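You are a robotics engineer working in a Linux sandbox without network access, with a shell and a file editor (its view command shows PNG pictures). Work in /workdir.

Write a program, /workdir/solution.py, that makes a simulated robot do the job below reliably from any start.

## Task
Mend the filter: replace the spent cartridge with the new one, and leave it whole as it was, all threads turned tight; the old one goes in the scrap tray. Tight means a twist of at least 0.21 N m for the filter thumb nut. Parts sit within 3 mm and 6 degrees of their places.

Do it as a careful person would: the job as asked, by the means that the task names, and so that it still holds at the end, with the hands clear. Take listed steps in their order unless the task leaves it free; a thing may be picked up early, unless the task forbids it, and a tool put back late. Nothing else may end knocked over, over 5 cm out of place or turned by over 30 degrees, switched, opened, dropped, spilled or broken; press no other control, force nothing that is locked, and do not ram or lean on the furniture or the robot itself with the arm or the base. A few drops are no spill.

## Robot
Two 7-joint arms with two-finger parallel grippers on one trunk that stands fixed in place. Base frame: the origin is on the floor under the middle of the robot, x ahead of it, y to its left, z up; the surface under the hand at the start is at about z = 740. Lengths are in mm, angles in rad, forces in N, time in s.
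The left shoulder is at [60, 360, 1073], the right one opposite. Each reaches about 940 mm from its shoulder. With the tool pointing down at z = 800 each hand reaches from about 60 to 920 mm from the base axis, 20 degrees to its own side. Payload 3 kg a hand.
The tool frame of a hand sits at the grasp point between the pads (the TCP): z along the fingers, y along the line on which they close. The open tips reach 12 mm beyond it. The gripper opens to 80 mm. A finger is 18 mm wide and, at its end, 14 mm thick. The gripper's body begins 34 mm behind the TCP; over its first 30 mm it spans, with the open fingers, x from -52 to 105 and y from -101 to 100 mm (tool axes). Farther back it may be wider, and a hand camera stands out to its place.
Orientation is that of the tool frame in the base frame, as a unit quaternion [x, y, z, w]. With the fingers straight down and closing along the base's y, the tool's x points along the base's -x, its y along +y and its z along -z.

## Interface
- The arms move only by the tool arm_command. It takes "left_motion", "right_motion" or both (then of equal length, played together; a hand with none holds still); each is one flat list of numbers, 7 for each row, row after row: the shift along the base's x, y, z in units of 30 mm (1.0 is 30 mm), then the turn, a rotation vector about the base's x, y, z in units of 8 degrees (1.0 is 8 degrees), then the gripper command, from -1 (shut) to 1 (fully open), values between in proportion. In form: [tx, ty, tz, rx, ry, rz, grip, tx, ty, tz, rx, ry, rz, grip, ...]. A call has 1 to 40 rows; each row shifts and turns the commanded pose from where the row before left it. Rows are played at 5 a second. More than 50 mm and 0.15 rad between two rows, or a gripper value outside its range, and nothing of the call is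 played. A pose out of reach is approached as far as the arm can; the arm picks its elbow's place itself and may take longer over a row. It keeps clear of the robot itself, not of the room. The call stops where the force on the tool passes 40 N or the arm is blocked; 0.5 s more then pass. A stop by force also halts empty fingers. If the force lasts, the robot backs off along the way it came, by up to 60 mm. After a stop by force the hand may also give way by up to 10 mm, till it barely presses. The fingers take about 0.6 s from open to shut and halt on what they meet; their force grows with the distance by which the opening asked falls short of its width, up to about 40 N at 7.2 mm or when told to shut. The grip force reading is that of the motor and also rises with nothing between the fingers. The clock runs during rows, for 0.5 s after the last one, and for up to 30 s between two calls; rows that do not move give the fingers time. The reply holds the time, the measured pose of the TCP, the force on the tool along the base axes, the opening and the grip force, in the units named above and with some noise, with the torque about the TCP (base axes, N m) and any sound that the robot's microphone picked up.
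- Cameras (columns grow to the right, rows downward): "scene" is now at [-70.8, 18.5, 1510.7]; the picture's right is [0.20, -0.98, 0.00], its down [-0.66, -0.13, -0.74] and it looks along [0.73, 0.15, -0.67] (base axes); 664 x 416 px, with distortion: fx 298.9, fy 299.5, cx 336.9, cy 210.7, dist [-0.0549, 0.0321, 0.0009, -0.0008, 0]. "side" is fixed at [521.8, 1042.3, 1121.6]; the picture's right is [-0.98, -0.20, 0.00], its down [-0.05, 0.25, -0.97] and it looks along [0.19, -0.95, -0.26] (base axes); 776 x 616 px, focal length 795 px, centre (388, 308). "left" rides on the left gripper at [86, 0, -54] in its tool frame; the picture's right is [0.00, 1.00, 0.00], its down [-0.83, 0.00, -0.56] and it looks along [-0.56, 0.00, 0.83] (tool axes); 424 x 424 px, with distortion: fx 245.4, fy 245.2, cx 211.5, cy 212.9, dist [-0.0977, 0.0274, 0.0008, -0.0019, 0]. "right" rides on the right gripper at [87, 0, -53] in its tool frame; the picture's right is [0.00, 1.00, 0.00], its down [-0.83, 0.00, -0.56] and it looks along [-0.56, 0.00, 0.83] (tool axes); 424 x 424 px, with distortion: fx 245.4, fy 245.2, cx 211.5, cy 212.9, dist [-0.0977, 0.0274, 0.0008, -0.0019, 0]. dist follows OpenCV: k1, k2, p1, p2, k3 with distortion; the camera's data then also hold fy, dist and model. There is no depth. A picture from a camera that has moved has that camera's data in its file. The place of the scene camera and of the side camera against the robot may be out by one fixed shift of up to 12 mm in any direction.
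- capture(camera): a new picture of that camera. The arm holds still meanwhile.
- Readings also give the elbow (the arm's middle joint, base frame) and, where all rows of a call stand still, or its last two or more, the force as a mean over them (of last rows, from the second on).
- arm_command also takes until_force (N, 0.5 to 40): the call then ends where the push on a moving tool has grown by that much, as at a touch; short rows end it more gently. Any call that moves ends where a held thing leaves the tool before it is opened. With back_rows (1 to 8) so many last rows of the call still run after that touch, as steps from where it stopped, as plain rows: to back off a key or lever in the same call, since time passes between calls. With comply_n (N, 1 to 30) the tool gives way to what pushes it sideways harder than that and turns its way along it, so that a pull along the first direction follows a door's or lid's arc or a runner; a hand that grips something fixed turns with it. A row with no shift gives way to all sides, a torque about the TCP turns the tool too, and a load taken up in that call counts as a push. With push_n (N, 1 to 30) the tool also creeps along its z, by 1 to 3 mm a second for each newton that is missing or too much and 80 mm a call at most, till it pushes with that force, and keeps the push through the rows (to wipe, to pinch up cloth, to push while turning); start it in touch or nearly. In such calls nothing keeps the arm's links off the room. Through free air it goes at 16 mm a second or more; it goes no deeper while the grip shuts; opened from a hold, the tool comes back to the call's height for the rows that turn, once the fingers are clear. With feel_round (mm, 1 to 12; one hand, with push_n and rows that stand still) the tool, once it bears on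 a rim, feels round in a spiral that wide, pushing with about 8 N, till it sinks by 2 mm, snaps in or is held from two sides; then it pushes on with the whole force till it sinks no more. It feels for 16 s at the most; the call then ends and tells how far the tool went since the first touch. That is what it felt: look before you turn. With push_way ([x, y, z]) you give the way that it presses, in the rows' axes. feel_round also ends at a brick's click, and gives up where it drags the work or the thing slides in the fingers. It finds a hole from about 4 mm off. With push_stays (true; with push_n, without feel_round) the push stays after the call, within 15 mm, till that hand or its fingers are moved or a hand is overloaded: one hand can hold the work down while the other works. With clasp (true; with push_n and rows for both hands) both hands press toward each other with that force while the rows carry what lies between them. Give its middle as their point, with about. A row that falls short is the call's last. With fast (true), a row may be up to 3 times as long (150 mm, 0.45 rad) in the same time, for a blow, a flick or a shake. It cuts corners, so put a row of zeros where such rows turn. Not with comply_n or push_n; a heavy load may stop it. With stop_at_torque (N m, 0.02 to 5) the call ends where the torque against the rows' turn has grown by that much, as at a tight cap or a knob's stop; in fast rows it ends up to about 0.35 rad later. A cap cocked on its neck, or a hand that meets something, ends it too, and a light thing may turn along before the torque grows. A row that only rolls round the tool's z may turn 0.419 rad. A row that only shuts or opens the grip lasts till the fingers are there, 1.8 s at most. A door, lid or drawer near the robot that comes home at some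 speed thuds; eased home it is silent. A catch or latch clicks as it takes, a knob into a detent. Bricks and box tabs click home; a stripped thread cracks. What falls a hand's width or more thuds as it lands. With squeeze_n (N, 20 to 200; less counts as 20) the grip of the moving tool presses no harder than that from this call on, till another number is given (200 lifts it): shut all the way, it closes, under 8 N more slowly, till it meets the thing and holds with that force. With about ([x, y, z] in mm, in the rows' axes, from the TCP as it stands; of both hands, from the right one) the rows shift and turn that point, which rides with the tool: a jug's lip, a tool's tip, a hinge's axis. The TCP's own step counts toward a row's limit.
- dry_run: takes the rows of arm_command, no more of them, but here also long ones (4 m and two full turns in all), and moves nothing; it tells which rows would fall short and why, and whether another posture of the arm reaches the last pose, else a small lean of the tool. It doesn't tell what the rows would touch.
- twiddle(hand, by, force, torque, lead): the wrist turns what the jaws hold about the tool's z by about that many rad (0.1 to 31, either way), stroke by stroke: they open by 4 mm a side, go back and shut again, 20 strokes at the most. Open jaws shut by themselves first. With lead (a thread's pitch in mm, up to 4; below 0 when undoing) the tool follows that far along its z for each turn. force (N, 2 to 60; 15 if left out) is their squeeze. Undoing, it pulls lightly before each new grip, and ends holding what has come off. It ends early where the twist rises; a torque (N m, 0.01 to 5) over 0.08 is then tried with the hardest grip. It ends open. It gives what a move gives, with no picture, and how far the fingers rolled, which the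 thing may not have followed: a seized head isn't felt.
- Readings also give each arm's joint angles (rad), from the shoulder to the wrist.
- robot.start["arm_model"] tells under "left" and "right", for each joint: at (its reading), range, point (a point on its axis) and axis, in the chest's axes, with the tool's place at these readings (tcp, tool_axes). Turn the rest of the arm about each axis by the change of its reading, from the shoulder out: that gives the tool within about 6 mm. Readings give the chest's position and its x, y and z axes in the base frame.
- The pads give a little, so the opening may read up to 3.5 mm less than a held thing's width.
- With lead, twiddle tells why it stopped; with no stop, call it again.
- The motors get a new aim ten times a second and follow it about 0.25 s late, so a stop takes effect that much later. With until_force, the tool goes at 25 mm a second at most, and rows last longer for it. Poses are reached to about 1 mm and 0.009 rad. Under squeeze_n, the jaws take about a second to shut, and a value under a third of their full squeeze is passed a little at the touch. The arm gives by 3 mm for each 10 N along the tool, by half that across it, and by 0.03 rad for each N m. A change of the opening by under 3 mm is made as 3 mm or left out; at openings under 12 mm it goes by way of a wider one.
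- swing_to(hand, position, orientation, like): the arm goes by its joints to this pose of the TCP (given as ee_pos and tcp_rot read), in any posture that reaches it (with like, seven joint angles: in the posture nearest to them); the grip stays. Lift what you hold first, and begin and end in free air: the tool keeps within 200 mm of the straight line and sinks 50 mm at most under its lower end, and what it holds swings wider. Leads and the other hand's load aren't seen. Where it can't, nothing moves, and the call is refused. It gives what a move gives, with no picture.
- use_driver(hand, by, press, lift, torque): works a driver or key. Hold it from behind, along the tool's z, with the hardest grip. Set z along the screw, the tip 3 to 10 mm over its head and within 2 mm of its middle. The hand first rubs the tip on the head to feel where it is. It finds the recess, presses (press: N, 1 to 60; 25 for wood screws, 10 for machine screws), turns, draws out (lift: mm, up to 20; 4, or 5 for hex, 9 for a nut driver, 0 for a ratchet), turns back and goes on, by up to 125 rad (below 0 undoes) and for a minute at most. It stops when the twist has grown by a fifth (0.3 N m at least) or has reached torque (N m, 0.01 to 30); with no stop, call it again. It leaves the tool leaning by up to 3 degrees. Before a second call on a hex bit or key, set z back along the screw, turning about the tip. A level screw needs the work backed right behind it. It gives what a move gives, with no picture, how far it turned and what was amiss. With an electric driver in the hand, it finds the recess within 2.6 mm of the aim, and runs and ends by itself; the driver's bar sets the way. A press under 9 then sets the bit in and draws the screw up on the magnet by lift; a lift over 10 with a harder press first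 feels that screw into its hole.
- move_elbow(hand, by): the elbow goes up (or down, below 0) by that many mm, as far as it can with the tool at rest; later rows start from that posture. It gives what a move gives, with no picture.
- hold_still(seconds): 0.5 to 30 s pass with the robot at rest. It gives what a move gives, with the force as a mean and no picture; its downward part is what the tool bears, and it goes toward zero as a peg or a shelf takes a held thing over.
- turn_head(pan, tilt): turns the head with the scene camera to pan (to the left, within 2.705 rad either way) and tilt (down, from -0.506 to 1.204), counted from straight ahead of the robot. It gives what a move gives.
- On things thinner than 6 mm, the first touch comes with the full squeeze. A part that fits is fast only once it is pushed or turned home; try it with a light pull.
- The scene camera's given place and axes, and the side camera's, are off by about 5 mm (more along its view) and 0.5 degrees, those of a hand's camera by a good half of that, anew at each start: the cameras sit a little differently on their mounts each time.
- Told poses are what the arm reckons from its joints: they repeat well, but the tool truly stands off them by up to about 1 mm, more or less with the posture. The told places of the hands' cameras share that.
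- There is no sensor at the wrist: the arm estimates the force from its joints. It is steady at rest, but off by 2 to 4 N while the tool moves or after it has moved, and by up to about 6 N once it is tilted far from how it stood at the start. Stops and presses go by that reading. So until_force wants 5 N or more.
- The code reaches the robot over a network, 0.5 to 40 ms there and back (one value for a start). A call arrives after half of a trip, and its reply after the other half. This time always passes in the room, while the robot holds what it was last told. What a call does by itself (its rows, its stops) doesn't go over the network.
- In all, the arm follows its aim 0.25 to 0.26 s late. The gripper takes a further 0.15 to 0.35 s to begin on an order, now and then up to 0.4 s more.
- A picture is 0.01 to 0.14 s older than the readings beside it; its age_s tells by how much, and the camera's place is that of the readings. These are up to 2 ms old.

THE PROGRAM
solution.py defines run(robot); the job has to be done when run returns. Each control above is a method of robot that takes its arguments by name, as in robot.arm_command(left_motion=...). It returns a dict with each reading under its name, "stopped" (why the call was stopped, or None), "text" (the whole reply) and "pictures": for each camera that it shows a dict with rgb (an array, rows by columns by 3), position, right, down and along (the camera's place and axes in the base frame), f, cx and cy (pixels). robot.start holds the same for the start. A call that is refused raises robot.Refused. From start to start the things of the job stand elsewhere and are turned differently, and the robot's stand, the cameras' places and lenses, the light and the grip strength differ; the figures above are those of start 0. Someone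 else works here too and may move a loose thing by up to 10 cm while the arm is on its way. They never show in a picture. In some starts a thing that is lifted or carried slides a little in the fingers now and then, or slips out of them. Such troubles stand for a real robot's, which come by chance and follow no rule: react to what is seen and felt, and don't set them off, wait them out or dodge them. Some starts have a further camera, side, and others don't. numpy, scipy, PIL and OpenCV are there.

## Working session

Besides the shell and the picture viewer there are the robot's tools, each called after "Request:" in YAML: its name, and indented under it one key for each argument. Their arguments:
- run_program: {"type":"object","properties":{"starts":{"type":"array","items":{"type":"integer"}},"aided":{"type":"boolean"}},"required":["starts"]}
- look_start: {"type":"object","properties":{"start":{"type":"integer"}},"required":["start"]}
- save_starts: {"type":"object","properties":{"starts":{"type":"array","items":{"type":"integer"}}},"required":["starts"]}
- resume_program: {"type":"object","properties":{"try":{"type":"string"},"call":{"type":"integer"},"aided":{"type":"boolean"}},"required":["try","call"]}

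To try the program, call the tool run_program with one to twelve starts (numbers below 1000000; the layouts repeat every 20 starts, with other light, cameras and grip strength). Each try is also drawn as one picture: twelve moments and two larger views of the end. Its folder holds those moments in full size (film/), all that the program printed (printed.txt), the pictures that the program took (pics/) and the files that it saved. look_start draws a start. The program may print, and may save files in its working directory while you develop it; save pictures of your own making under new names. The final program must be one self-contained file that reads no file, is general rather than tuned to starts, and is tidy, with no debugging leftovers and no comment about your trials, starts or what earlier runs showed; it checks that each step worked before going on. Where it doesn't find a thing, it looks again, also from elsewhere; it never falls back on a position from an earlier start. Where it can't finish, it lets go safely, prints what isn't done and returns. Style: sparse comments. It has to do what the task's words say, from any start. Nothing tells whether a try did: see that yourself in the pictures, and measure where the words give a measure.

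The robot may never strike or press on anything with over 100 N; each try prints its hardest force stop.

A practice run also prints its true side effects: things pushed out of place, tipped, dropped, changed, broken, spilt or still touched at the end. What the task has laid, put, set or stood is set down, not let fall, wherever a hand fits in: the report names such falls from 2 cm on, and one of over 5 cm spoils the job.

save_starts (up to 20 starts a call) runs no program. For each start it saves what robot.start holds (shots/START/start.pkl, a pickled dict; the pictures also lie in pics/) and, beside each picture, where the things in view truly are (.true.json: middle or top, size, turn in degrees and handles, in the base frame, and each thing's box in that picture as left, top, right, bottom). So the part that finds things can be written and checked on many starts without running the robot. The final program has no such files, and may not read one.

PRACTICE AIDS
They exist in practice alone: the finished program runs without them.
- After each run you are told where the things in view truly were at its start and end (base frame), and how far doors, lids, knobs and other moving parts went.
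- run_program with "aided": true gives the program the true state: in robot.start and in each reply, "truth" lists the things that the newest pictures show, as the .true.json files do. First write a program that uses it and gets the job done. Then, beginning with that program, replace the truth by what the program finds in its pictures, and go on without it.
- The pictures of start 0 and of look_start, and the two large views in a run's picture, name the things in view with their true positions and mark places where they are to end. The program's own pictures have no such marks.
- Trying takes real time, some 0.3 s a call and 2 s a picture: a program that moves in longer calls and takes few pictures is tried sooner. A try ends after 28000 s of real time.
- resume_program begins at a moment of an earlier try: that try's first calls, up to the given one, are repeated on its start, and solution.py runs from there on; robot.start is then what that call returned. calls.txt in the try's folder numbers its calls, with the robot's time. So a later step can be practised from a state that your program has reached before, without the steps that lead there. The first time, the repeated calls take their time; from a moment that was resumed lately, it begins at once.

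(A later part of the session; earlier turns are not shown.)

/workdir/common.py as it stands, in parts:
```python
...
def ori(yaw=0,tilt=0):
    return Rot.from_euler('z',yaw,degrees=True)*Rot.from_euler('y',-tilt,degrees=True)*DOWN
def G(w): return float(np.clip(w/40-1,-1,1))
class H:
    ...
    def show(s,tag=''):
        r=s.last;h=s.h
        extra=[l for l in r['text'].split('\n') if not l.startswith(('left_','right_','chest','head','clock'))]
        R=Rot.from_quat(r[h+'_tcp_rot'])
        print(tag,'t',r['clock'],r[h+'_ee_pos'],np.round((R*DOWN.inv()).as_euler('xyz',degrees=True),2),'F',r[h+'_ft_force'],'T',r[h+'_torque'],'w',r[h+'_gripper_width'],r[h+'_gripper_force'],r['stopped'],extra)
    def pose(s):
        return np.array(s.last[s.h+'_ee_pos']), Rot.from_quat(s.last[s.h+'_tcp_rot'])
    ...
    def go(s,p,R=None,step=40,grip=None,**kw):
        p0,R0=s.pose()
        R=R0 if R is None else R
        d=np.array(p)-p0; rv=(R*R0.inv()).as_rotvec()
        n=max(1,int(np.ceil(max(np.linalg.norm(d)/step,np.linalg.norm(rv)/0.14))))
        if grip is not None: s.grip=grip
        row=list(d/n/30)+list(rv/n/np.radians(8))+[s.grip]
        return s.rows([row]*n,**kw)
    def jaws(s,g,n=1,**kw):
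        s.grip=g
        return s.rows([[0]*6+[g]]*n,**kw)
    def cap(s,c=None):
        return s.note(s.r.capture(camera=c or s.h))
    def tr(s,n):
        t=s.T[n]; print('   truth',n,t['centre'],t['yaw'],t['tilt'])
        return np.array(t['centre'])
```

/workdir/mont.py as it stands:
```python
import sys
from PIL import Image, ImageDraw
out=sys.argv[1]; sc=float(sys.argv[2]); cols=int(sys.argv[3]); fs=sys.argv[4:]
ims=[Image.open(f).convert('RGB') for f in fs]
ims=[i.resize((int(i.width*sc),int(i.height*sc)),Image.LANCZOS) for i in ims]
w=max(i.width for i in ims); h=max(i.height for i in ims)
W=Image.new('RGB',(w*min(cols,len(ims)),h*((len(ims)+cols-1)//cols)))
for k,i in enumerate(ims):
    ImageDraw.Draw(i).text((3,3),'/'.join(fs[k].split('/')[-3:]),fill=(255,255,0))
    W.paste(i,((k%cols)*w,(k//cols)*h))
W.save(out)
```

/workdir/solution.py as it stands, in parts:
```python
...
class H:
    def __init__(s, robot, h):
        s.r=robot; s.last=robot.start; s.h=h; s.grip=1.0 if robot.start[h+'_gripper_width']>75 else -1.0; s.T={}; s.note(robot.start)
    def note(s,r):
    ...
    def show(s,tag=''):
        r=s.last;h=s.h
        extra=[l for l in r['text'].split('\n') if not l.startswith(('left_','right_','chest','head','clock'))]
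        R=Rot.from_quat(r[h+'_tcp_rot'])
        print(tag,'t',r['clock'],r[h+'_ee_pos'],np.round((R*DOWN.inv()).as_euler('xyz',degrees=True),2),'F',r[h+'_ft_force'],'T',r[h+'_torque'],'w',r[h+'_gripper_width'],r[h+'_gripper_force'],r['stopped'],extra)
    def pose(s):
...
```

```bash
cd /workdir; cat runs/003_start0/printed.txt | cut -c1-150 | head -16; cat runs/003_start0/calls.txt | tr '\n' ';'; python3 mont.py v/m.png 1.3 3 $(ls runs/003_start0/pics/*.png | grep -v '/000_' | grep left)
```

```text
   truth filter thumb nut [711.0, 113.0, 896.0] -67.0 0
go t 2.2 [710.6, 112.4, 996.4] [0.   0.11 0.  ] F [-1.1, 0.7, -0.2] T [-0.15, -0.05, -0.18] w 79.9 0.0 None ["left joints allow a turn about the tool'
still t 2.9 [710.3, 112.7, 996.2] [ 0.   -0.11  0.  ] F [-1.4, 0.5, -0.8] T [-0.04, -0.22, 0.04] w 79.9 0.0 None ["left joints allow a turn about the 
still t 3.6 [710.3, 112.7, 996.3] [ 0.   -0.11  0.  ] F [-1.4, 0.4, -0.7] T [-0.02, -0.22, 0.05] w 79.9 0.0 None ["left joints allow a turn about the 
still t 4.3 [710.3, 112.7, 996.3] [ 0.   -0.11  0.  ] F [-1.4, 0.5, -0.7] T [-0.05, -0.22, 0.03] w 79.9 0.0 None ["left joints allow a turn about the 
+30 t 5.2 [740.6, 112.8, 996.2] [0. 0. 0.] F [0.0, 0.6, 0.0] T [-0.2, 0.03, 0.02] w 79.9 0.1 None ["left joints allow a turn about the tool's z of: [4
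-30 t 6.1 [710.3, 112.8, 996.8] [-0.11 -0.11  0.  ] F [-1.7, 0.5, 1.0] T [-0.09, -0.21, -0.02] w 79.9 0.0 None ["left joints allow a turn about the to
+30 t 7.0 [740.8, 112.5, 995.9] [0. 0. 0.] F [-0.5, -0.9, -0.1] T [0.12, -0.07, -0.01] w 79.9 0.1 None ["left joints allow a turn about the tool's z o
-30 t 7.8 [710.9, 112.7, 996.8] [-0.11 -0.11  0.  ] F [1.1, -0.4, 1.1] T [-0.03, 0.18, -0.01] w 79.9 0.0 None ["left joints allow a turn about the too
+30 t 8.6 [740.8, 111.8, 996.8] [-0.11  0.    0.  ] F [-1.3, 0.0, -0.3] T [0.04, -0.1, 0.02] w 79.9 0.1 None ["left joints allow a turn about the tool
-30 t 9.3 [710.7, 112.7, 995.4] [ 0.   -0.11  0.  ] F [-0.6, 0.3, 0.6] T [-0.08, -0.12, -0.02] w 79.9 0.1 None ["left joints allow a turn about the to
+.3 t 10.0 [710.6, 112.6, 996.1] [ 0.   -0.11  0.  ] F [-1.3, 0.2, 0.5] T [-0.09, -0.2, -0.13] w 79.9 0.1 None ["left joints allow a turn about the to
+.3 t 10.7 [710.7, 112.5, 996.0] [ 0.   -0.11  0.  ] F [-1.3, 0.2, 0.6] T [-0.11, -0.2, -0.13] w 79.9 0.1 None ["left joints allow a turn about the to
+.3 t 11.4 [710.4, 113.3, 995.7] [0. 0. 0.] F [-1.3, 0.3, 0.3] T [-0.19, -0.22, -0.05] w 79.9 0.0 None ["left joints allow a turn about the tool's z o
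go t 12.4 [711.7, 112.7, 927.0] [ 0.   -0.11  0.  ] F [-1.1, 1.1, 0.9] T [-0.08, -0.19, -0.1] w 79.9 0.1 None ["left joints allow a turn about the too
go t 13.1 [710.3, 113.7, 925.6] [0. 0. 0.] F [-0.7, 0.1, 0.0] T [0.07, -0.19, -0.03] w 79.9 0.0 None ["left joints allow a turn about the tool's z of:
1 2.2 s arm_command;2 2.9 s arm_command;3 3.6 s arm_command;4 4.3 s arm_command;5 5.2 s arm_command;6 6.1 s arm_command;7 7.0 s arm_command;8 7.8 s arm_command;9 8.6 s arm_command;10 9.3 s arm_command;11 10.0 s arm_command;12 10.7 s arm_command;13 11.4 s arm_command;14 12.4 s arm_command;15 13.1 s arm_command;16 14.5 s arm_command;17 14.5 s capture;18 76.6 s twiddle;19 76.7 s capture;20 141.4 s twiddle;21 141.4 s capture;22 192.6 s twiddle;23 192.7 s capture;24 210.3 s twiddle;25 210.3 s capture;26 210.4 s capture;
```

View /workdir/v/m.png

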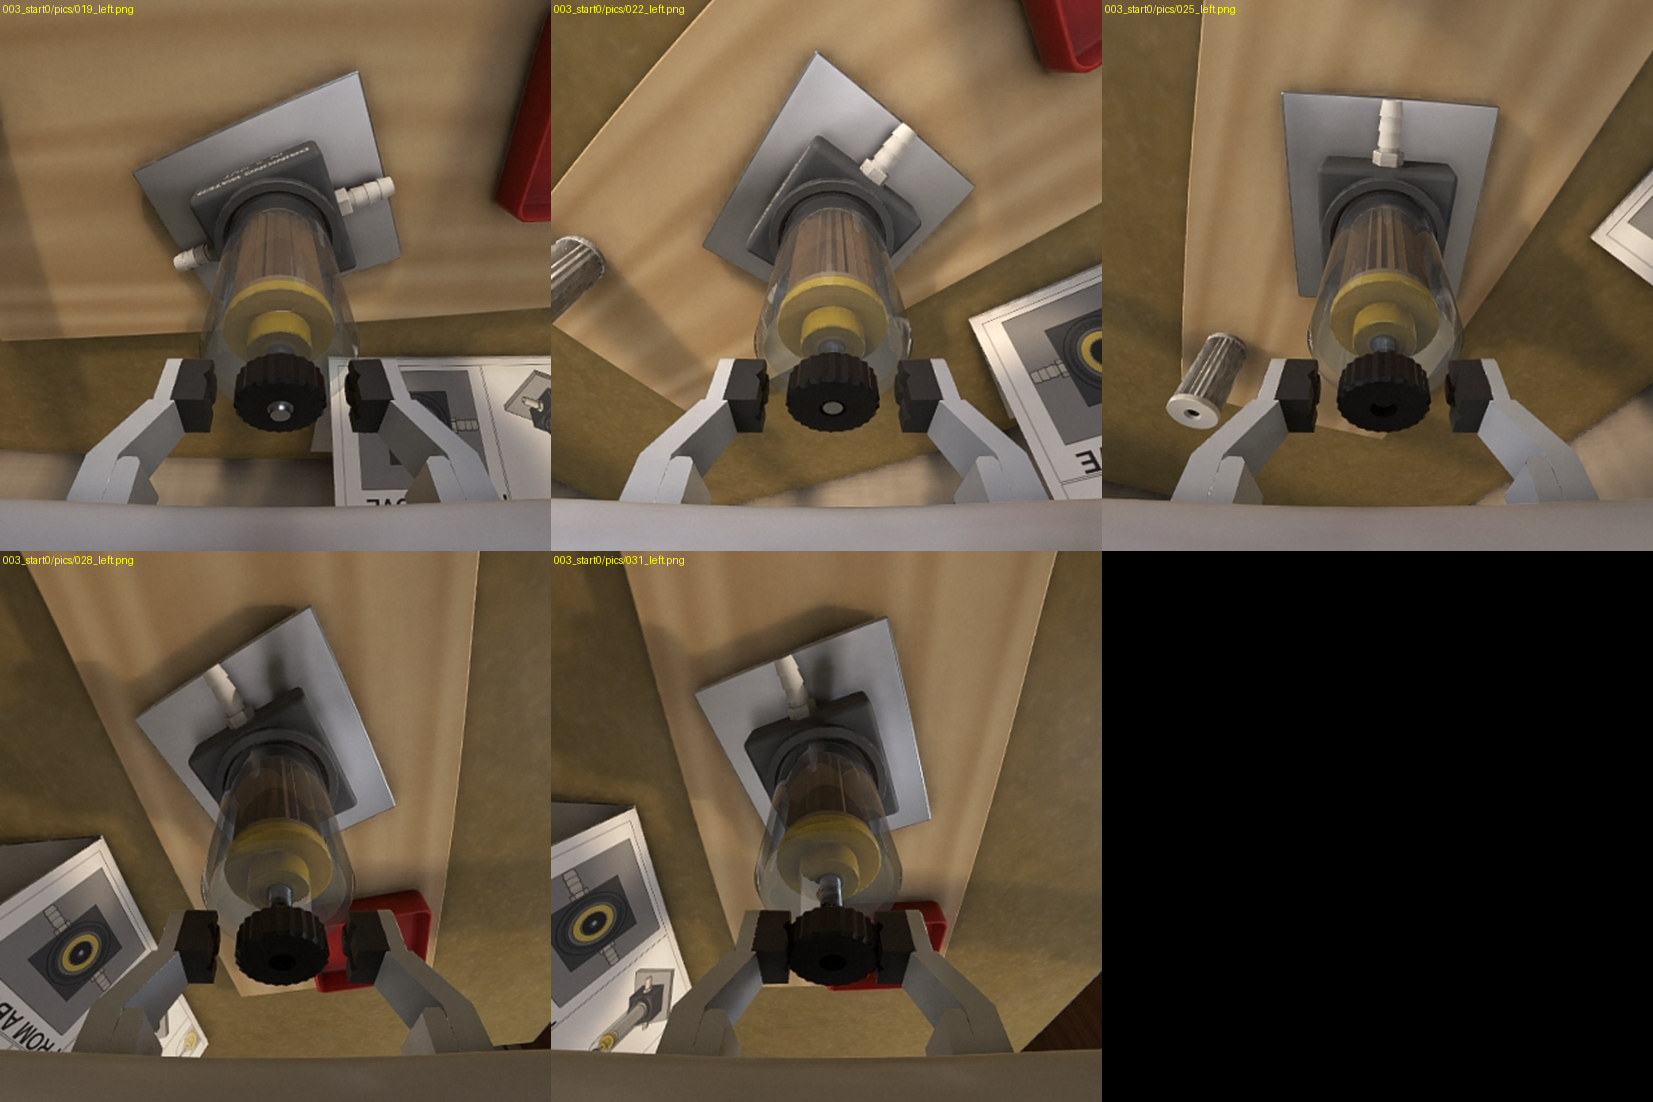

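```bash
cd /workdir; sed -i "s/extra=\[l for l in r\['text'\].split('\\\\n') if not l.startswith(('left_','right_',/extra=[l for l in r['text'].split('\\\\n') if not l.startswith(('left','right',/" common.py; grep -n extra= common.py
cat > e.py <<'EOF'
def run(robot):
    h=H(robot,'left')
    h.cap()
    f=np.array([711.5,112.7,0])
    p,R=h.pose()
    h.go(p+[0,0,30],R); h.show('lift')
    h.go(f+[0,0,950],ori()); h.cap(); h.tr('filter thumb nut')
    h.go([600,20,950],ori()); h.go([610,20,790],ori())
    h.go([610,20,755],ori(),step=5,until_force=5); h.show('nutdown'); h.cap(); h.tr('filter thumb nut')
    h.jaws(G(45)); h.go([610,20,800]); h.cap(); h.tr('filter thumb nut')
    h.go([610,20,950],grip=1); h.go(f+[0,0,930],ori()); h.cap()
    h.go(f+[0,0,877],ori(),until_force=6); h.show('atbowl'); h.cap()
    h.jaws(-1,squeeze_n=30); h.show('grip'); h.cap()
    h.go(f+[0,0,897],step=5); h.show('lift'); h.tr('filter bowl')
    h.go(f+[0,0,1010],step=15); h.show('lift'); h.cap(); h.tr('filter bowl')
    h.go([600,120,1010]); h.go([600,150,860]); h.go([600,150,825],step=5,until_force=5); h.show('bowldown')
    h.jaws(1); h.go([600,150,900]); h.cap(); h.tr('filter bowl')
    h.go([600,150,950]); h.go(f+[0,0,930],ori()); h.cap()
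    h.go(f+[0,0,884],ori(),until_force=6,grip=G(45)); h.show('atplate'); h.cap()
    h.jaws(-1,squeeze_n=30); h.show('grip'); h.cap()
    h.go(f+[0,0,945],step=10); h.show('lift'); h.cap(); h.tr('pressure plate')
    h.go([720,-30,945]); h.go([720,-30,790]); h.go([720,-30,755],step=5,until_force=5); h.show('platedown')
    h.jaws(G(45)); h.go([720,-30,810]); h.cap(); h.tr('pressure plate')
    h.go([720,-30,950],grip=1); h.go(f+[0,0,930],ori()); h.cap()
    h.go(f+[0,0,860],ori(),step=5,until_force=5); h.show('palm'); h.cap()
    h.go(f+[0,0,930],ori())
    for t in (30,45):
        h.go(f+[0,0,930],ori(0,t)); h.show('tilt')
        h.go(f+[0,0,835],ori(0,t),step=5,until_force=5); h.show('palm'); h.cap(); h.cap('side')
        h.go(f+[0,0,930],ori(0,t))
    h.tr('filter head')
EOF
cat common.py e.py > solution.py
```

```text
16:        extra=[l for l in r['text'].split('\n') if not l.startswith(('left','right','chest','head','clock'))]
```

Request:
resume_program:
  try: "003_start0"
  call: 24
  aided: true

```text
start 0: the program ran to its end; ended at 272 s after 58 calls; force stops 0; side effects: none; picture: runs/004_start0/film.png
truly, at the start (base frame, mm): filter head middle [711.0, 113.0, 828.0], turned -67.0 degrees; new cartridge middle [637.0, -82.0, 786.0], turned -92.0 degrees; pressure plate middle [711.0, 113.0, 874.0], turned -67.0 degrees; filter bowl middle [711.0, 113.0, 840.0], turned -67.0 degrees; filter thumb nut middle [711.0, 113.0, 896.0], turned -67.0 degrees; spent cartridge middle [711.0, 113.0, 828.0], turned -67.0 degrees; scrap top [639.0, 322.0, 753.0], turned -85.0 degrees; scrap tray middle [639.0, 322.0, 764.0], turned -85.0 degrees; filter parts board middle [697.0, 126.0, 744.0], turned -85.0 degrees
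truly, at the end (base frame, mm): filter head middle [712.0, 113.0, 828.0], turned -67.0 degrees; new cartridge middle [637.0, -85.0, 786.0], turned -93.0 degrees; pressure plate middle [721.0, -6.0, 757.0], turned -70.0 degrees; filter bowl middle [599.0, 152.0, 802.0], turned -66.0 degrees; filter thumb nut middle [610.0, 20.0, 757.0], turned -75.0 degrees; spent cartridge middle [712.0, 113.0, 828.0], turned -67.0 degrees; scrap top [639.0, 322.0, 753.0], turned -85.0 degrees; filter parts board middle [697.0, 126.0, 744.0], turned -85.0 degrees; scrap tray middle [639.0, 322.0, 764.0], turned -85.0 degrees; water filter leaflet middle [969.0, 375.0, 873.0], turned -91.0 degrees
plate t 241.2 [711.8, 113.2, 883.4] [-0.11  0.23  0.11] F [-2.1, 0.2, 0.7] T [-0.13, -0.27, -0.05] w 44.8 0.0 None []
grip t 242.6 [711.8, 113.2, 883.3] [-0.11  0.23  0.11] F [-2.3, 0.3, 0.7] T [-0.15, -0.28, -0.04] w 41.8 27.2 None []
lift t 244.5 [711.6, 112.4, 945.5] [-0.11  0.23  0.11] F [-1.1, -0.7, -1.2] T [0.15, -0.22, -0.13] w 41.8 27.2 None []
   truth pressure plate [712.0, 113.0, 937.0] -74.0 0
platedown t 251.0 [719.4, -30.7, 778.0] [ 0.23 -0.12  0.34] F [-0.9, -0.5, 2.0] T [0.02, -0.18, -0.08] w 0.0 0.2 stopped in row 5 (left hand): the force on the tool changed by as much as was asked; the commanded pose now lies on the row's line, as far along as the tool got ["stopped in row 5 (left hand): the force on the tool changed by as much as was asked; the commanded pose now lies on the row's line, as far along as the tool got"]
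   truth pressure plate [721.0, -6.0, 757.0] -70.0 0
palm t 258.7 [711.9, 112.0, 872.9] [-0.23  0.    0.11] F [-1.0, 0.2, 0.9] T [-0.02, -0.1, -0.03] w 79.9 0.0 stopped in row 13 (left hand): the force on the tool changed by as much as was asked; the commanded pose now lies on the row's line, as far along as the tool got ["stopped in row 13 (left hand): the force on the tool changed by as much as was asked; the commanded pose now lies on the row's line, as far along as the tool got"]
tilt t 260.9 [711.0, 112.7, 930.1] [  0.33 -30.27  -0.33] F [0.9, -0.6, 2.1] T [-0.11, 0.21, 0.01] w 79.9 0.1 None []
palm t 264.6 [711.4, 113.8, 863.6] [  0.29 -30.02  -0.2 ] F [0.1, -0.1, 0.4] T [-0.11, 0.0, -0.07] w 79.9 0.0 stopped in row 16 (left hand): the force on the tool changed by as much as was asked; the commanded pose now lies on the row's line, as far along as the tool got ["stopped in row 16 (left hand): the force on the tool changed by as much as was asked; the commanded pose now lies on the row's line, as far along as the tool got"]
tilt t 266.5 [711.7, 112.5, 929.8] [  0.15 -44.92  -0.06] F [0.6, -1.8, 0.9] T [0.07, 0.03, -0.03] w 79.9 0.1 None []
palm t 270.8 [711.1, 111.2, 845.7] [  0.12 -44.92  -0.3 ] F [-0.6, -2.2, 1.6] T [0.14, 0.11, 0.05] w 79.9 0.0 stopped in row 19 (left hand): the force on the tool changed by as much as was asked; the commanded pose now lies on the row's line, as far along as the tool got ["stopped in row 19 (left hand): the force on the tool changed by as much as was asked; the commanded pose now lies on the row's line, as far along as the tool got"]
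   truth filter head [712.0, 113.0, 828.0] -67.0 0
```

```bash
cd /workdir; cat runs/004_start0/printed.txt | cut -c1-170 | head -22; python3 mont.py v/m.png 1.15 4 $(ls runs/004_start0/pics/*.png | grep -v '/000_' | grep left)
```

```text
lift t 211.6 [711.5, 112.2, 944.7] [ 0.82  0.3  93.08] F [-0.6, 0.6, -0.3] T [-0.07, -0.06, -0.03] w 27.4 39.9 None []
   truth filter thumb nut [712.0, 113.0, 944.0] -74.0 1
nutdown t 218.4 [609.8, 19.3, 789.2] [-0.57 -0.23 -0.34] F [-1.1, 0.4, 1.0] T [-0.1, -0.2, -0.02] w 27.4 39.7 stopped in row 3 (left hand): the force on the tool changed 
   truth filter thumb nut [610.0, 20.0, 784.0] -75.0 1
   truth filter thumb nut [610.0, 20.0, 757.0] -75.0 0
atbowl t 225.6 [711.4, 112.3, 877.4] [0.   0.   0.11] F [-0.7, -1.0, 1.3] T [-0.03, -0.05, -0.02] w 79.5 0.1 None []
grip t 227.2 [711.4, 112.4, 877.7] [-0.11  0.    0.11] F [-1.5, -0.8, 3.5] T [0.03, -0.2, -0.03] w 57.7 28.3 None []
lift t 228.5 [711.8, 113.1, 896.5] [0.   0.   0.11] F [-1.7, 0.7, -0.4] T [0.03, -0.18, -0.07] w 57.7 28.4 None []
   truth filter bowl [712.0, 114.0, 859.0] -67.0 0
lift t 230.6 [711.1, 113.3, 1009.7] [0.   0.   0.11] F [-0.7, -0.2, -0.8] T [-0.03, -0.13, -0.15] w 57.7 28.3 None []
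   truth filter bowl [712.0, 114.0, 972.0] -67.0 0
bowldown t 234.8 [601.0, 149.5, 846.6] [ 0.23 -0.34  0.11] F [-0.9, 0.2, 1.3] T [0.07, -0.19, -0.26] w 57.7 28.0 stopped in row 5 (left hand): the force on the tool chang
   truth filter bowl [599.0, 151.0, 803.0] -67.0 12
atplate t 241.2 [711.8, 113.2, 883.4] [-0.11  0.23  0.11] F [-2.1, 0.2, 0.7] T [-0.13, -0.27, -0.05] w 44.8 0.0 None []
grip t 242.6 [711.8, 113.2, 883.3] [-0.11  0.23  0.11] F [-2.3, 0.3, 0.7] T [-0.15, -0.28, -0.04] w 41.8 27.2 None []
lift t 244.5 [711.6, 112.4, 945.5] [-0.11  0.23  0.11] F [-1.1, -0.7, -1.2] T [0.15, -0.22, -0.13] w 41.8 27.2 None []
   truth pressure plate [712.0, 113.0, 937.0] -74.0 0
platedown t 251.0 [719.4, -30.7, 778.0] [ 0.23 -0.12  0.34] F [-0.9, -0.5, 2.0] T [0.02, -0.18, -0.08] w 0.0 0.2 stopped in row 5 (left hand): the force on the tool chang
   truth pressure plate [721.0, -6.0, 757.0] -70.0 0
palm t 258.7 [711.9, 112.0, 872.9] [-0.23  0.    0.11] F [-1.0, 0.2, 0.9] T [-0.02, -0.1, -0.03] w 79.9 0.0 stopped in row 13 (left hand): the force on the tool changed b
tilt t 260.9 [711.0, 112.7, 930.1] [  0.33 -30.27  -0.33] F [0.9, -0.6, 2.1] T [-0.11, 0.21, 0.01] w 79.9 0.1 None []
palm t 264.6 [711.4, 113.8, 863.6] [  0.29 -30.02  -0.2 ] F [0.1, -0.1, 0.4] T [-0.11, 0.0, -0.07] w 79.9 0.0 stopped in row 16 (left hand): the force on the tool changed
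```

View /workdir/v/m.png

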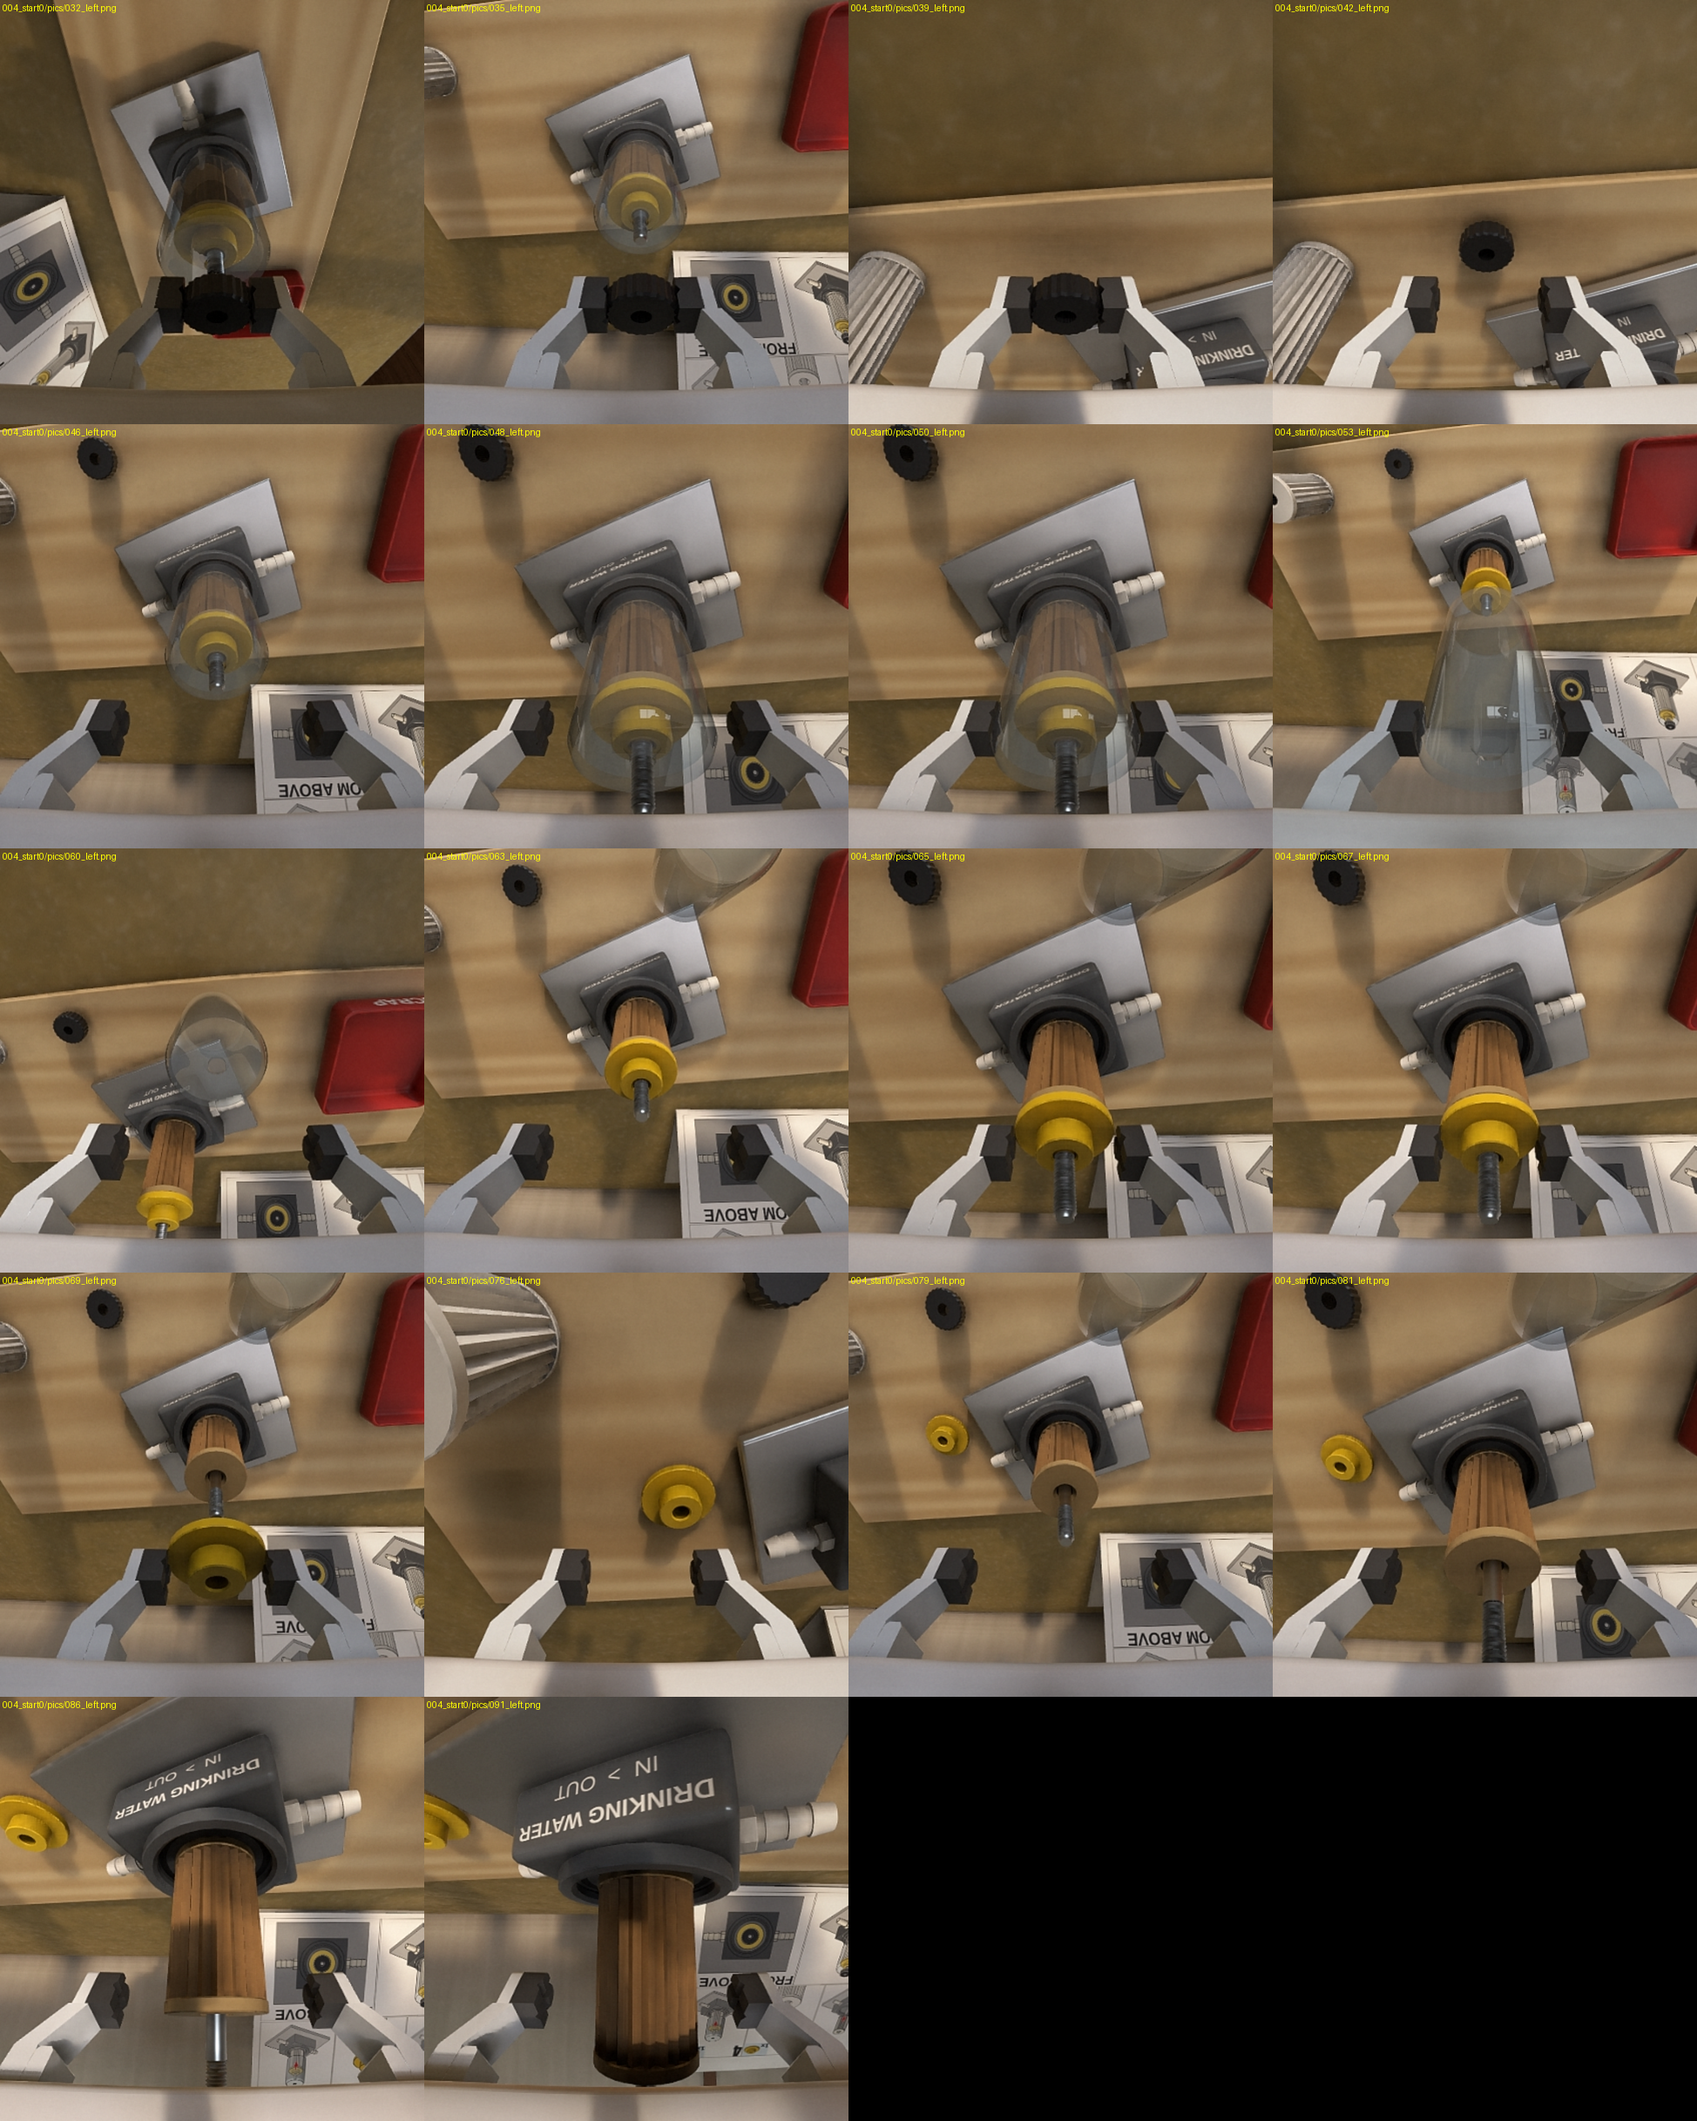

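```bash
cd /workdir; cat > vis0.py <<'EOF'
import numpy as np, cv2, pickle, json
def project(pic,P):
    Q=(np.asarray(P,float)-pic['position'])@np.array([pic['right'],pic['down'],pic['along']]).T
    z=np.maximum(Q[...,2],1); x=Q[...,0]/z; y=Q[...,1]/z
    k1,k2,p1,p2,k3=pic.get('dist',[0]*5); r2=x*x+y*y; k=1+k1*r2+k2*r2*r2
    xd=x*k+2*p1*x*y+p2*(r2+2*x*x); yd=y*k+p1*(r2+2*y*y)+2*p2*x*y
    return np.stack([xd*pic['f']+pic['cx'],yd*pic.get('fy',pic['f'])+pic['cy']],-1)
EOF
python3 -c "
from vis0 import *
ims=[]
for s in range(20):
    p=pickle.load(open(f'shots/{s}/start.pkl','rb'))['pictures']['scene']
    X,Y=np.meshgrid(np.arange(1000,100,-3.),np.arange(600,-600,-3.),indexing='ij')
    uv=project(p,np.stack([X,Y,X*0+740],-1)).astype(np.float32)
    im=cv2.remap(p['rgb'],uv[...,0],uv[...,1],cv2.INTER_LINEAR).copy()
    for x in (300,400,500): cv2.line(im,(0,(1000-x)//3),(400,(1000-x)//3),(0,255,255),1)
    cv2.line(im,(200,0),(200,300),(0,255,255),1)
    cv2.putText(im,str(s),(5,20),0,0.7,(255,255,0),2)
    ims.append(im)
W=np.vstack([np.hstack(ims[i*5:i*5+5]) for i in range(4)])
cv2.imwrite('v/m.png',cv2.resize(W[...,::-1],None,fx=0.8,fy=0.8,interpolation=cv2.INTER_AREA))
"
```

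```text
(no output)
```

View /workdir/v/m.png

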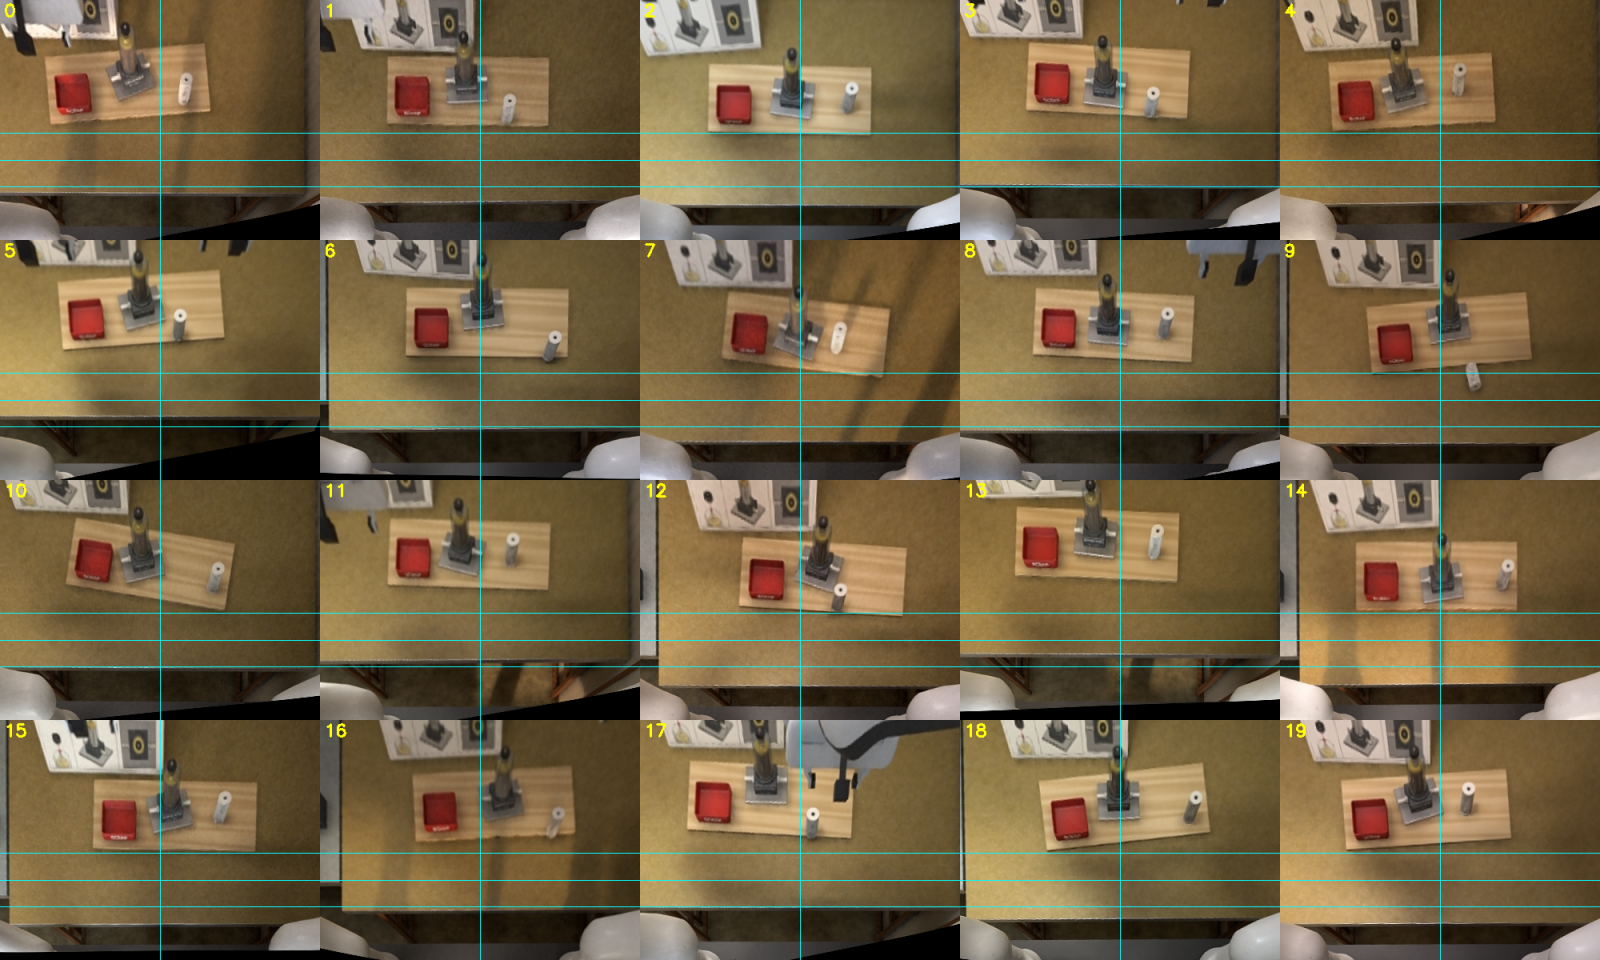

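```bash
cd /workdir; cat > a1.py <<'EOF'
import pickle
import numpy as np
from scipy.spatial.transform import Rotation as Rot

DOWN = Rot.from_quat([0, 1, 0, 0])
UP = np.array([0, 0, 1.0])
SH = {'left': np.array([60, 360, 1073.]), 'right': np.array([60, -360, 1073.])}
def ori(yaw=0, tilt=0):
    return Rot.from_euler('z', yaw, degrees=True) * Rot.from_euler('y', -tilt, degrees=True) * DOWN
T = {}
LOG = []
class Arm:
    def __init__(s, robot, h):
        s.r = robot; s.h = h; s.last = robot.start; s.w = 80.0; s.sync()
    def sync(s):
        s.p = s.pos.copy(); s.R = s.rot
    @property
    def pos(s): return np.array(s.last[s.h + '_ee_pos'], float)
    @property
    def rot(s): return Rot.from_quat(s.last[s.h + '_tcp_rot'])
    @property
    def width(s): return s.last[s.h + '_gripper_width']
    def note(s, r):
        for t in r.get('truth', []): T[t['name']] = t
        if s.h + '_ee_pos' in r: s.last = r
        return r
    def show(s, tag=''):
        r = s.last; h = s.h
        extra = [l[:90] for l in r['text'].split('\n') if not l.startswith(('left', 'right', 'chest', 'head', 'clock'))]
        print(tag, 't', r['clock'], r[h + '_ee_pos'], 'F', r[h + '_ft_force'], 'T', r[h + '_torque'], 'w', s.width, r[h + '_gripper_force'], extra)
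    def go(s, p, R=None, step=35, w=None, **kw):
        R = s.R if R is None else R
        p = np.array(p, float)
        d = p - s.p; rv = (R * s.R.inv()).as_rotvec()
        n = min(40, max(1, int(np.ceil(max(np.linalg.norm(d) / step, np.linalg.norm(rv) / 0.14)))))
        if w is not None: s.w = w
        row = list(d / n / 30) + list(rv / n / np.radians(8)) + [s.w / 40 - 1]
        r = s.note(s.r.arm_command(**{s.h + '_motion': [float(x) for x in row] * n}, **kw))
        if r['stopped']:
            k = np.clip((s.pos - s.p) @ d / max(d @ d, 1e-6), 0, 1)
            s.p = s.p + k * d; s.R = Rot.from_rotvec(rv * k) * s.R
            if 'until_force' not in kw: s.show('STOP')
        else:
            s.p = p; s.R = R
        return r['stopped']
    def jaws(s, w, **kw):
        s.go(s.p, w=w, **kw)
    def over(s, p, R, z=960, **kw):
        if s.p[2] < z - 1: s.go([s.p[0], s.p[1], z])
        s.go([p[0], p[1], max(z, p[2])], R, **kw)
        if p[2] < z: s.go(p)
    def cap(s, tag, c=None):
        r = s.note(s.r.capture(camera=c or s.h))
        pic = r['pictures'][c or s.h]
        LOG.append(dict(tag=tag, pic=pic, truth=r.get('truth'), all=dict(T), p=s.pos, q=s.rot.as_quat(), w=s.width, hand=s.h))
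        return pic
    def tr(s, n, tag=''):
        t = T[n]; c = np.array(t['centre'])
        print('   truth', tag, n, t['centre'], t['yaw'], t['tilt'], 'in hand', np.round(c - s.pos, 1))
        return c

NUT = dict(n='filter thumb nut', h=16, g=14.5, w=29, seat=888, tilt=0, open=50)
PLATE = dict(n='pressure plate', h=16, g=20, w=22, seat=866, tilt=0, open=50)
BOWL = dict(n='filter bowl', h=97, g=85, w=58, seat=791, tilt=0, open=80)
OLD = dict(n='spent cartridge', h=75, g=61, w=42, seat=791, tilt=45, open=70)
NEW = dict(OLD, n='new cartridge')

def bearing(h, p):
    d = np.array(p[:2]) - SH[h][:2]
    return np.degrees(np.arctan2(d[1], d[0]))

def pick(a, P, yaw=0):
    for i in range(4):
        c = np.array(T[P['n']]['centre']); foot = c[2] - P['h'] / 2
        top = max(foot + P['h'], 906 if foot > 780 else 0)
        if not P['tilt'] or foot < 780:
            if i == 0:
                a.over([c[0], c[1], top + 120], ori(yaw, 15 if P['tilt'] else 0), w=80); a.cap('far ' + P['n'])
                c = np.array(T[P['n']]['centre'])
            a.go([c[0], c[1], top + 35], ori(yaw, 15 if P['tilt'] else 0), w=80); a.cap('near ' + P['n'])
        c2 = np.array(T[P['n']]['centre'])
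        if np.linalg.norm(c2 - c) < 3: break
        print('MOVED', P['n'], c, c2)
    if P['tilt']:
        a.over([c[0], c[1], top + 35], ori(yaw, P['tilt']), z=top + 35, w=P['open']); a.cap('tilted ' + P['n'])
    if a.go([c[0], c[1], foot + P['g']], w=P['open'], step=5, until_force=7): a.show('HIT')
    a.cap('around ' + P['n']); a.tr(P['n'], 'around')
    a.jaws(0, squeeze_n=40); a.show('grip ' + P['n'])
    a.go(a.p + 15 * UP, step=5); a.cap('lifted ' + P['n']); a.tr(P['n'], 'lifted')
    a.go([a.p[0], a.p[1], 925 + P['g']], step=15); a.cap('high ' + P['n']); a.tr(P['n'], 'high'); a.show('high')

def put(a, P, xy, z, yaw=0):
    a.over([xy[0], xy[1], z + P['g'] + 15], ori(yaw, P['tilt']), z=925 + P['g']); a.cap('toput ' + P['n']); a.tr(P['n'], 'toput')
    a.go(a.p - 25 * UP, step=1.5, until_force=6); a.show('put ' + P['n'])
    a.jaws(P['open']); a.go([a.p[0], a.p[1], z + P['h'] + 35], step=15); a.cap('left ' + P['n']); a.tr(P['n'], 'put')

def fit(a, P, yaw=0):
    f = np.array(T['filter head']['centre'])
    a.over([f[0], f[1], 925 + P['g']], ori(yaw, P['tilt']), z=925 + P['g']); a.cap('tofit ' + P['n']); a.tr(P['n'], 'tofit')
    f = np.array(T['filter head']['centre'])
    a.go([f[0], f[1], 912 + P['g']])
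    while a.p[2] > P['seat'] + P['g'] - 4:
        if a.go([f[0], f[1], max(a.p[2] - 90, P['seat'] + P['g'] - 5)], step=2.5, until_force=7): break
    a.show('fit ' + P['n']); a.cap('fit ' + P['n']); a.tr(P['n'], 'fit'); print('   foot', a.pos[2] - P['g'], 'seat', P['seat'])

def job(robot):
    for t in robot.start['truth']: T[t['name']] = t
    f = np.array(T['filter head']['centre']); tray = np.array(T['scrap tray']['centre']); new = np.array(T['new cartridge']['centre'])
    def cost(h):
        d = lambda p: np.linalg.norm((p - SH[h])[:2])
        return max(d(f), d(tray) - 80, d(new) - 60)
    h = min(SH, key=cost); o = 'left' if h == 'right' else 'right'
    print('hand', h, cost(h), f, new)
    a = Arm(robot, h); b = Arm(robot, o); sg = 1 if h == 'left' else -1
    b.go([380, -sg * 480, 1100], ori()); a.go([420, sg * 400, 1100], ori()); a.cap('scene', 'scene')
    a.go([f[0] - 60, f[1], 1080], ori()); a.cap('survey')
    y0 = bearing(h, f)
    for yaw, dz, dx in ((0, 110, 0), (y0 + 75, 110, 0), (y0 + 75, 30, 0), (y0, 30, 0), (y0 - 75, 30, 0), (y0 - 75, 110, 0), (0, 30, 0)):
        a.go([f[0], f[1], 904 + dz], ori(yaw)); a.cap('calib')
    a.go([f[0], f[1], 902.5], w=45, step=5, until_force=7)
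    for i in range(3):
        r = a.note(robot.twiddle(hand=h, by=-31.0, force=30, lead=-1.25)); a.show('undo')
        if r['stopped']: break
    a.sync(); a.w = 0
    a.cap('off'); a.tr(NUT['n'], 'off'); a.tr('filter head')
    a.go(a.p + 30 * UP, step=8, squeeze_n=40); a.show('high'); a.cap('high nut'); a.tr(NUT['n'], 'high')
    px = f[0] - 250
    put(a, NUT, [px, f[1] + 10], 740)
    pick(a, BOWL); put(a, BOWL, [px, f[1] + 230], 740)
    pick(a, PLATE); put(a, PLATE, [px, f[1] + 80], 740)
    pick(a, OLD, y0 * 0.6); tray = np.array(T['scrap tray']['centre']); put(a, OLD, tray, 753, bearing(h, tray) * 0.5)
    a.over([f[0], f[1], 945], ori(), w=80); a.cap('rod')
    pick(a, NEW, bearing(h, new) * 0.8); fit(a, NEW, y0 * 0.6); a.jaws(70); a.go([a.p[0], a.p[1], 945], step=15); a.go(a.p, ori()); a.cap('done new'); a.tr(NEW['n'], 'done')
    for P in (PLATE, BOWL):
        pick(a, P); fit(a, P); a.jaws(P['open']); a.go([a.p[0], a.p[1], 945], step=15); a.cap('done ' + P['n']); a.tr(P['n'], 'done')
    pick(a, NUT); fit(a, NUT)
    for i in range(3):
        r = a.note(robot.twiddle(hand=h, by=31.0, force=30, lead=1.25, torque=0.33)); a.show('do'); print(r['text'].split('\n')[-3:])
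        a.cap('screw'); a.tr(NUT['n'])
        if r['stopped']: break
    a.sync(); a.jaws(70); a.go(a.p + 40 * UP, step=15); a.go(a.p, ori()); a.cap('end'); a.go(a.p + 60 * UP)

def run(robot):
    try: job(robot)
    finally: pickle.dump(LOG, open('log.pkl', 'wb'))
EOF
cp a1.py solution.py
```

```text
(no output)
```

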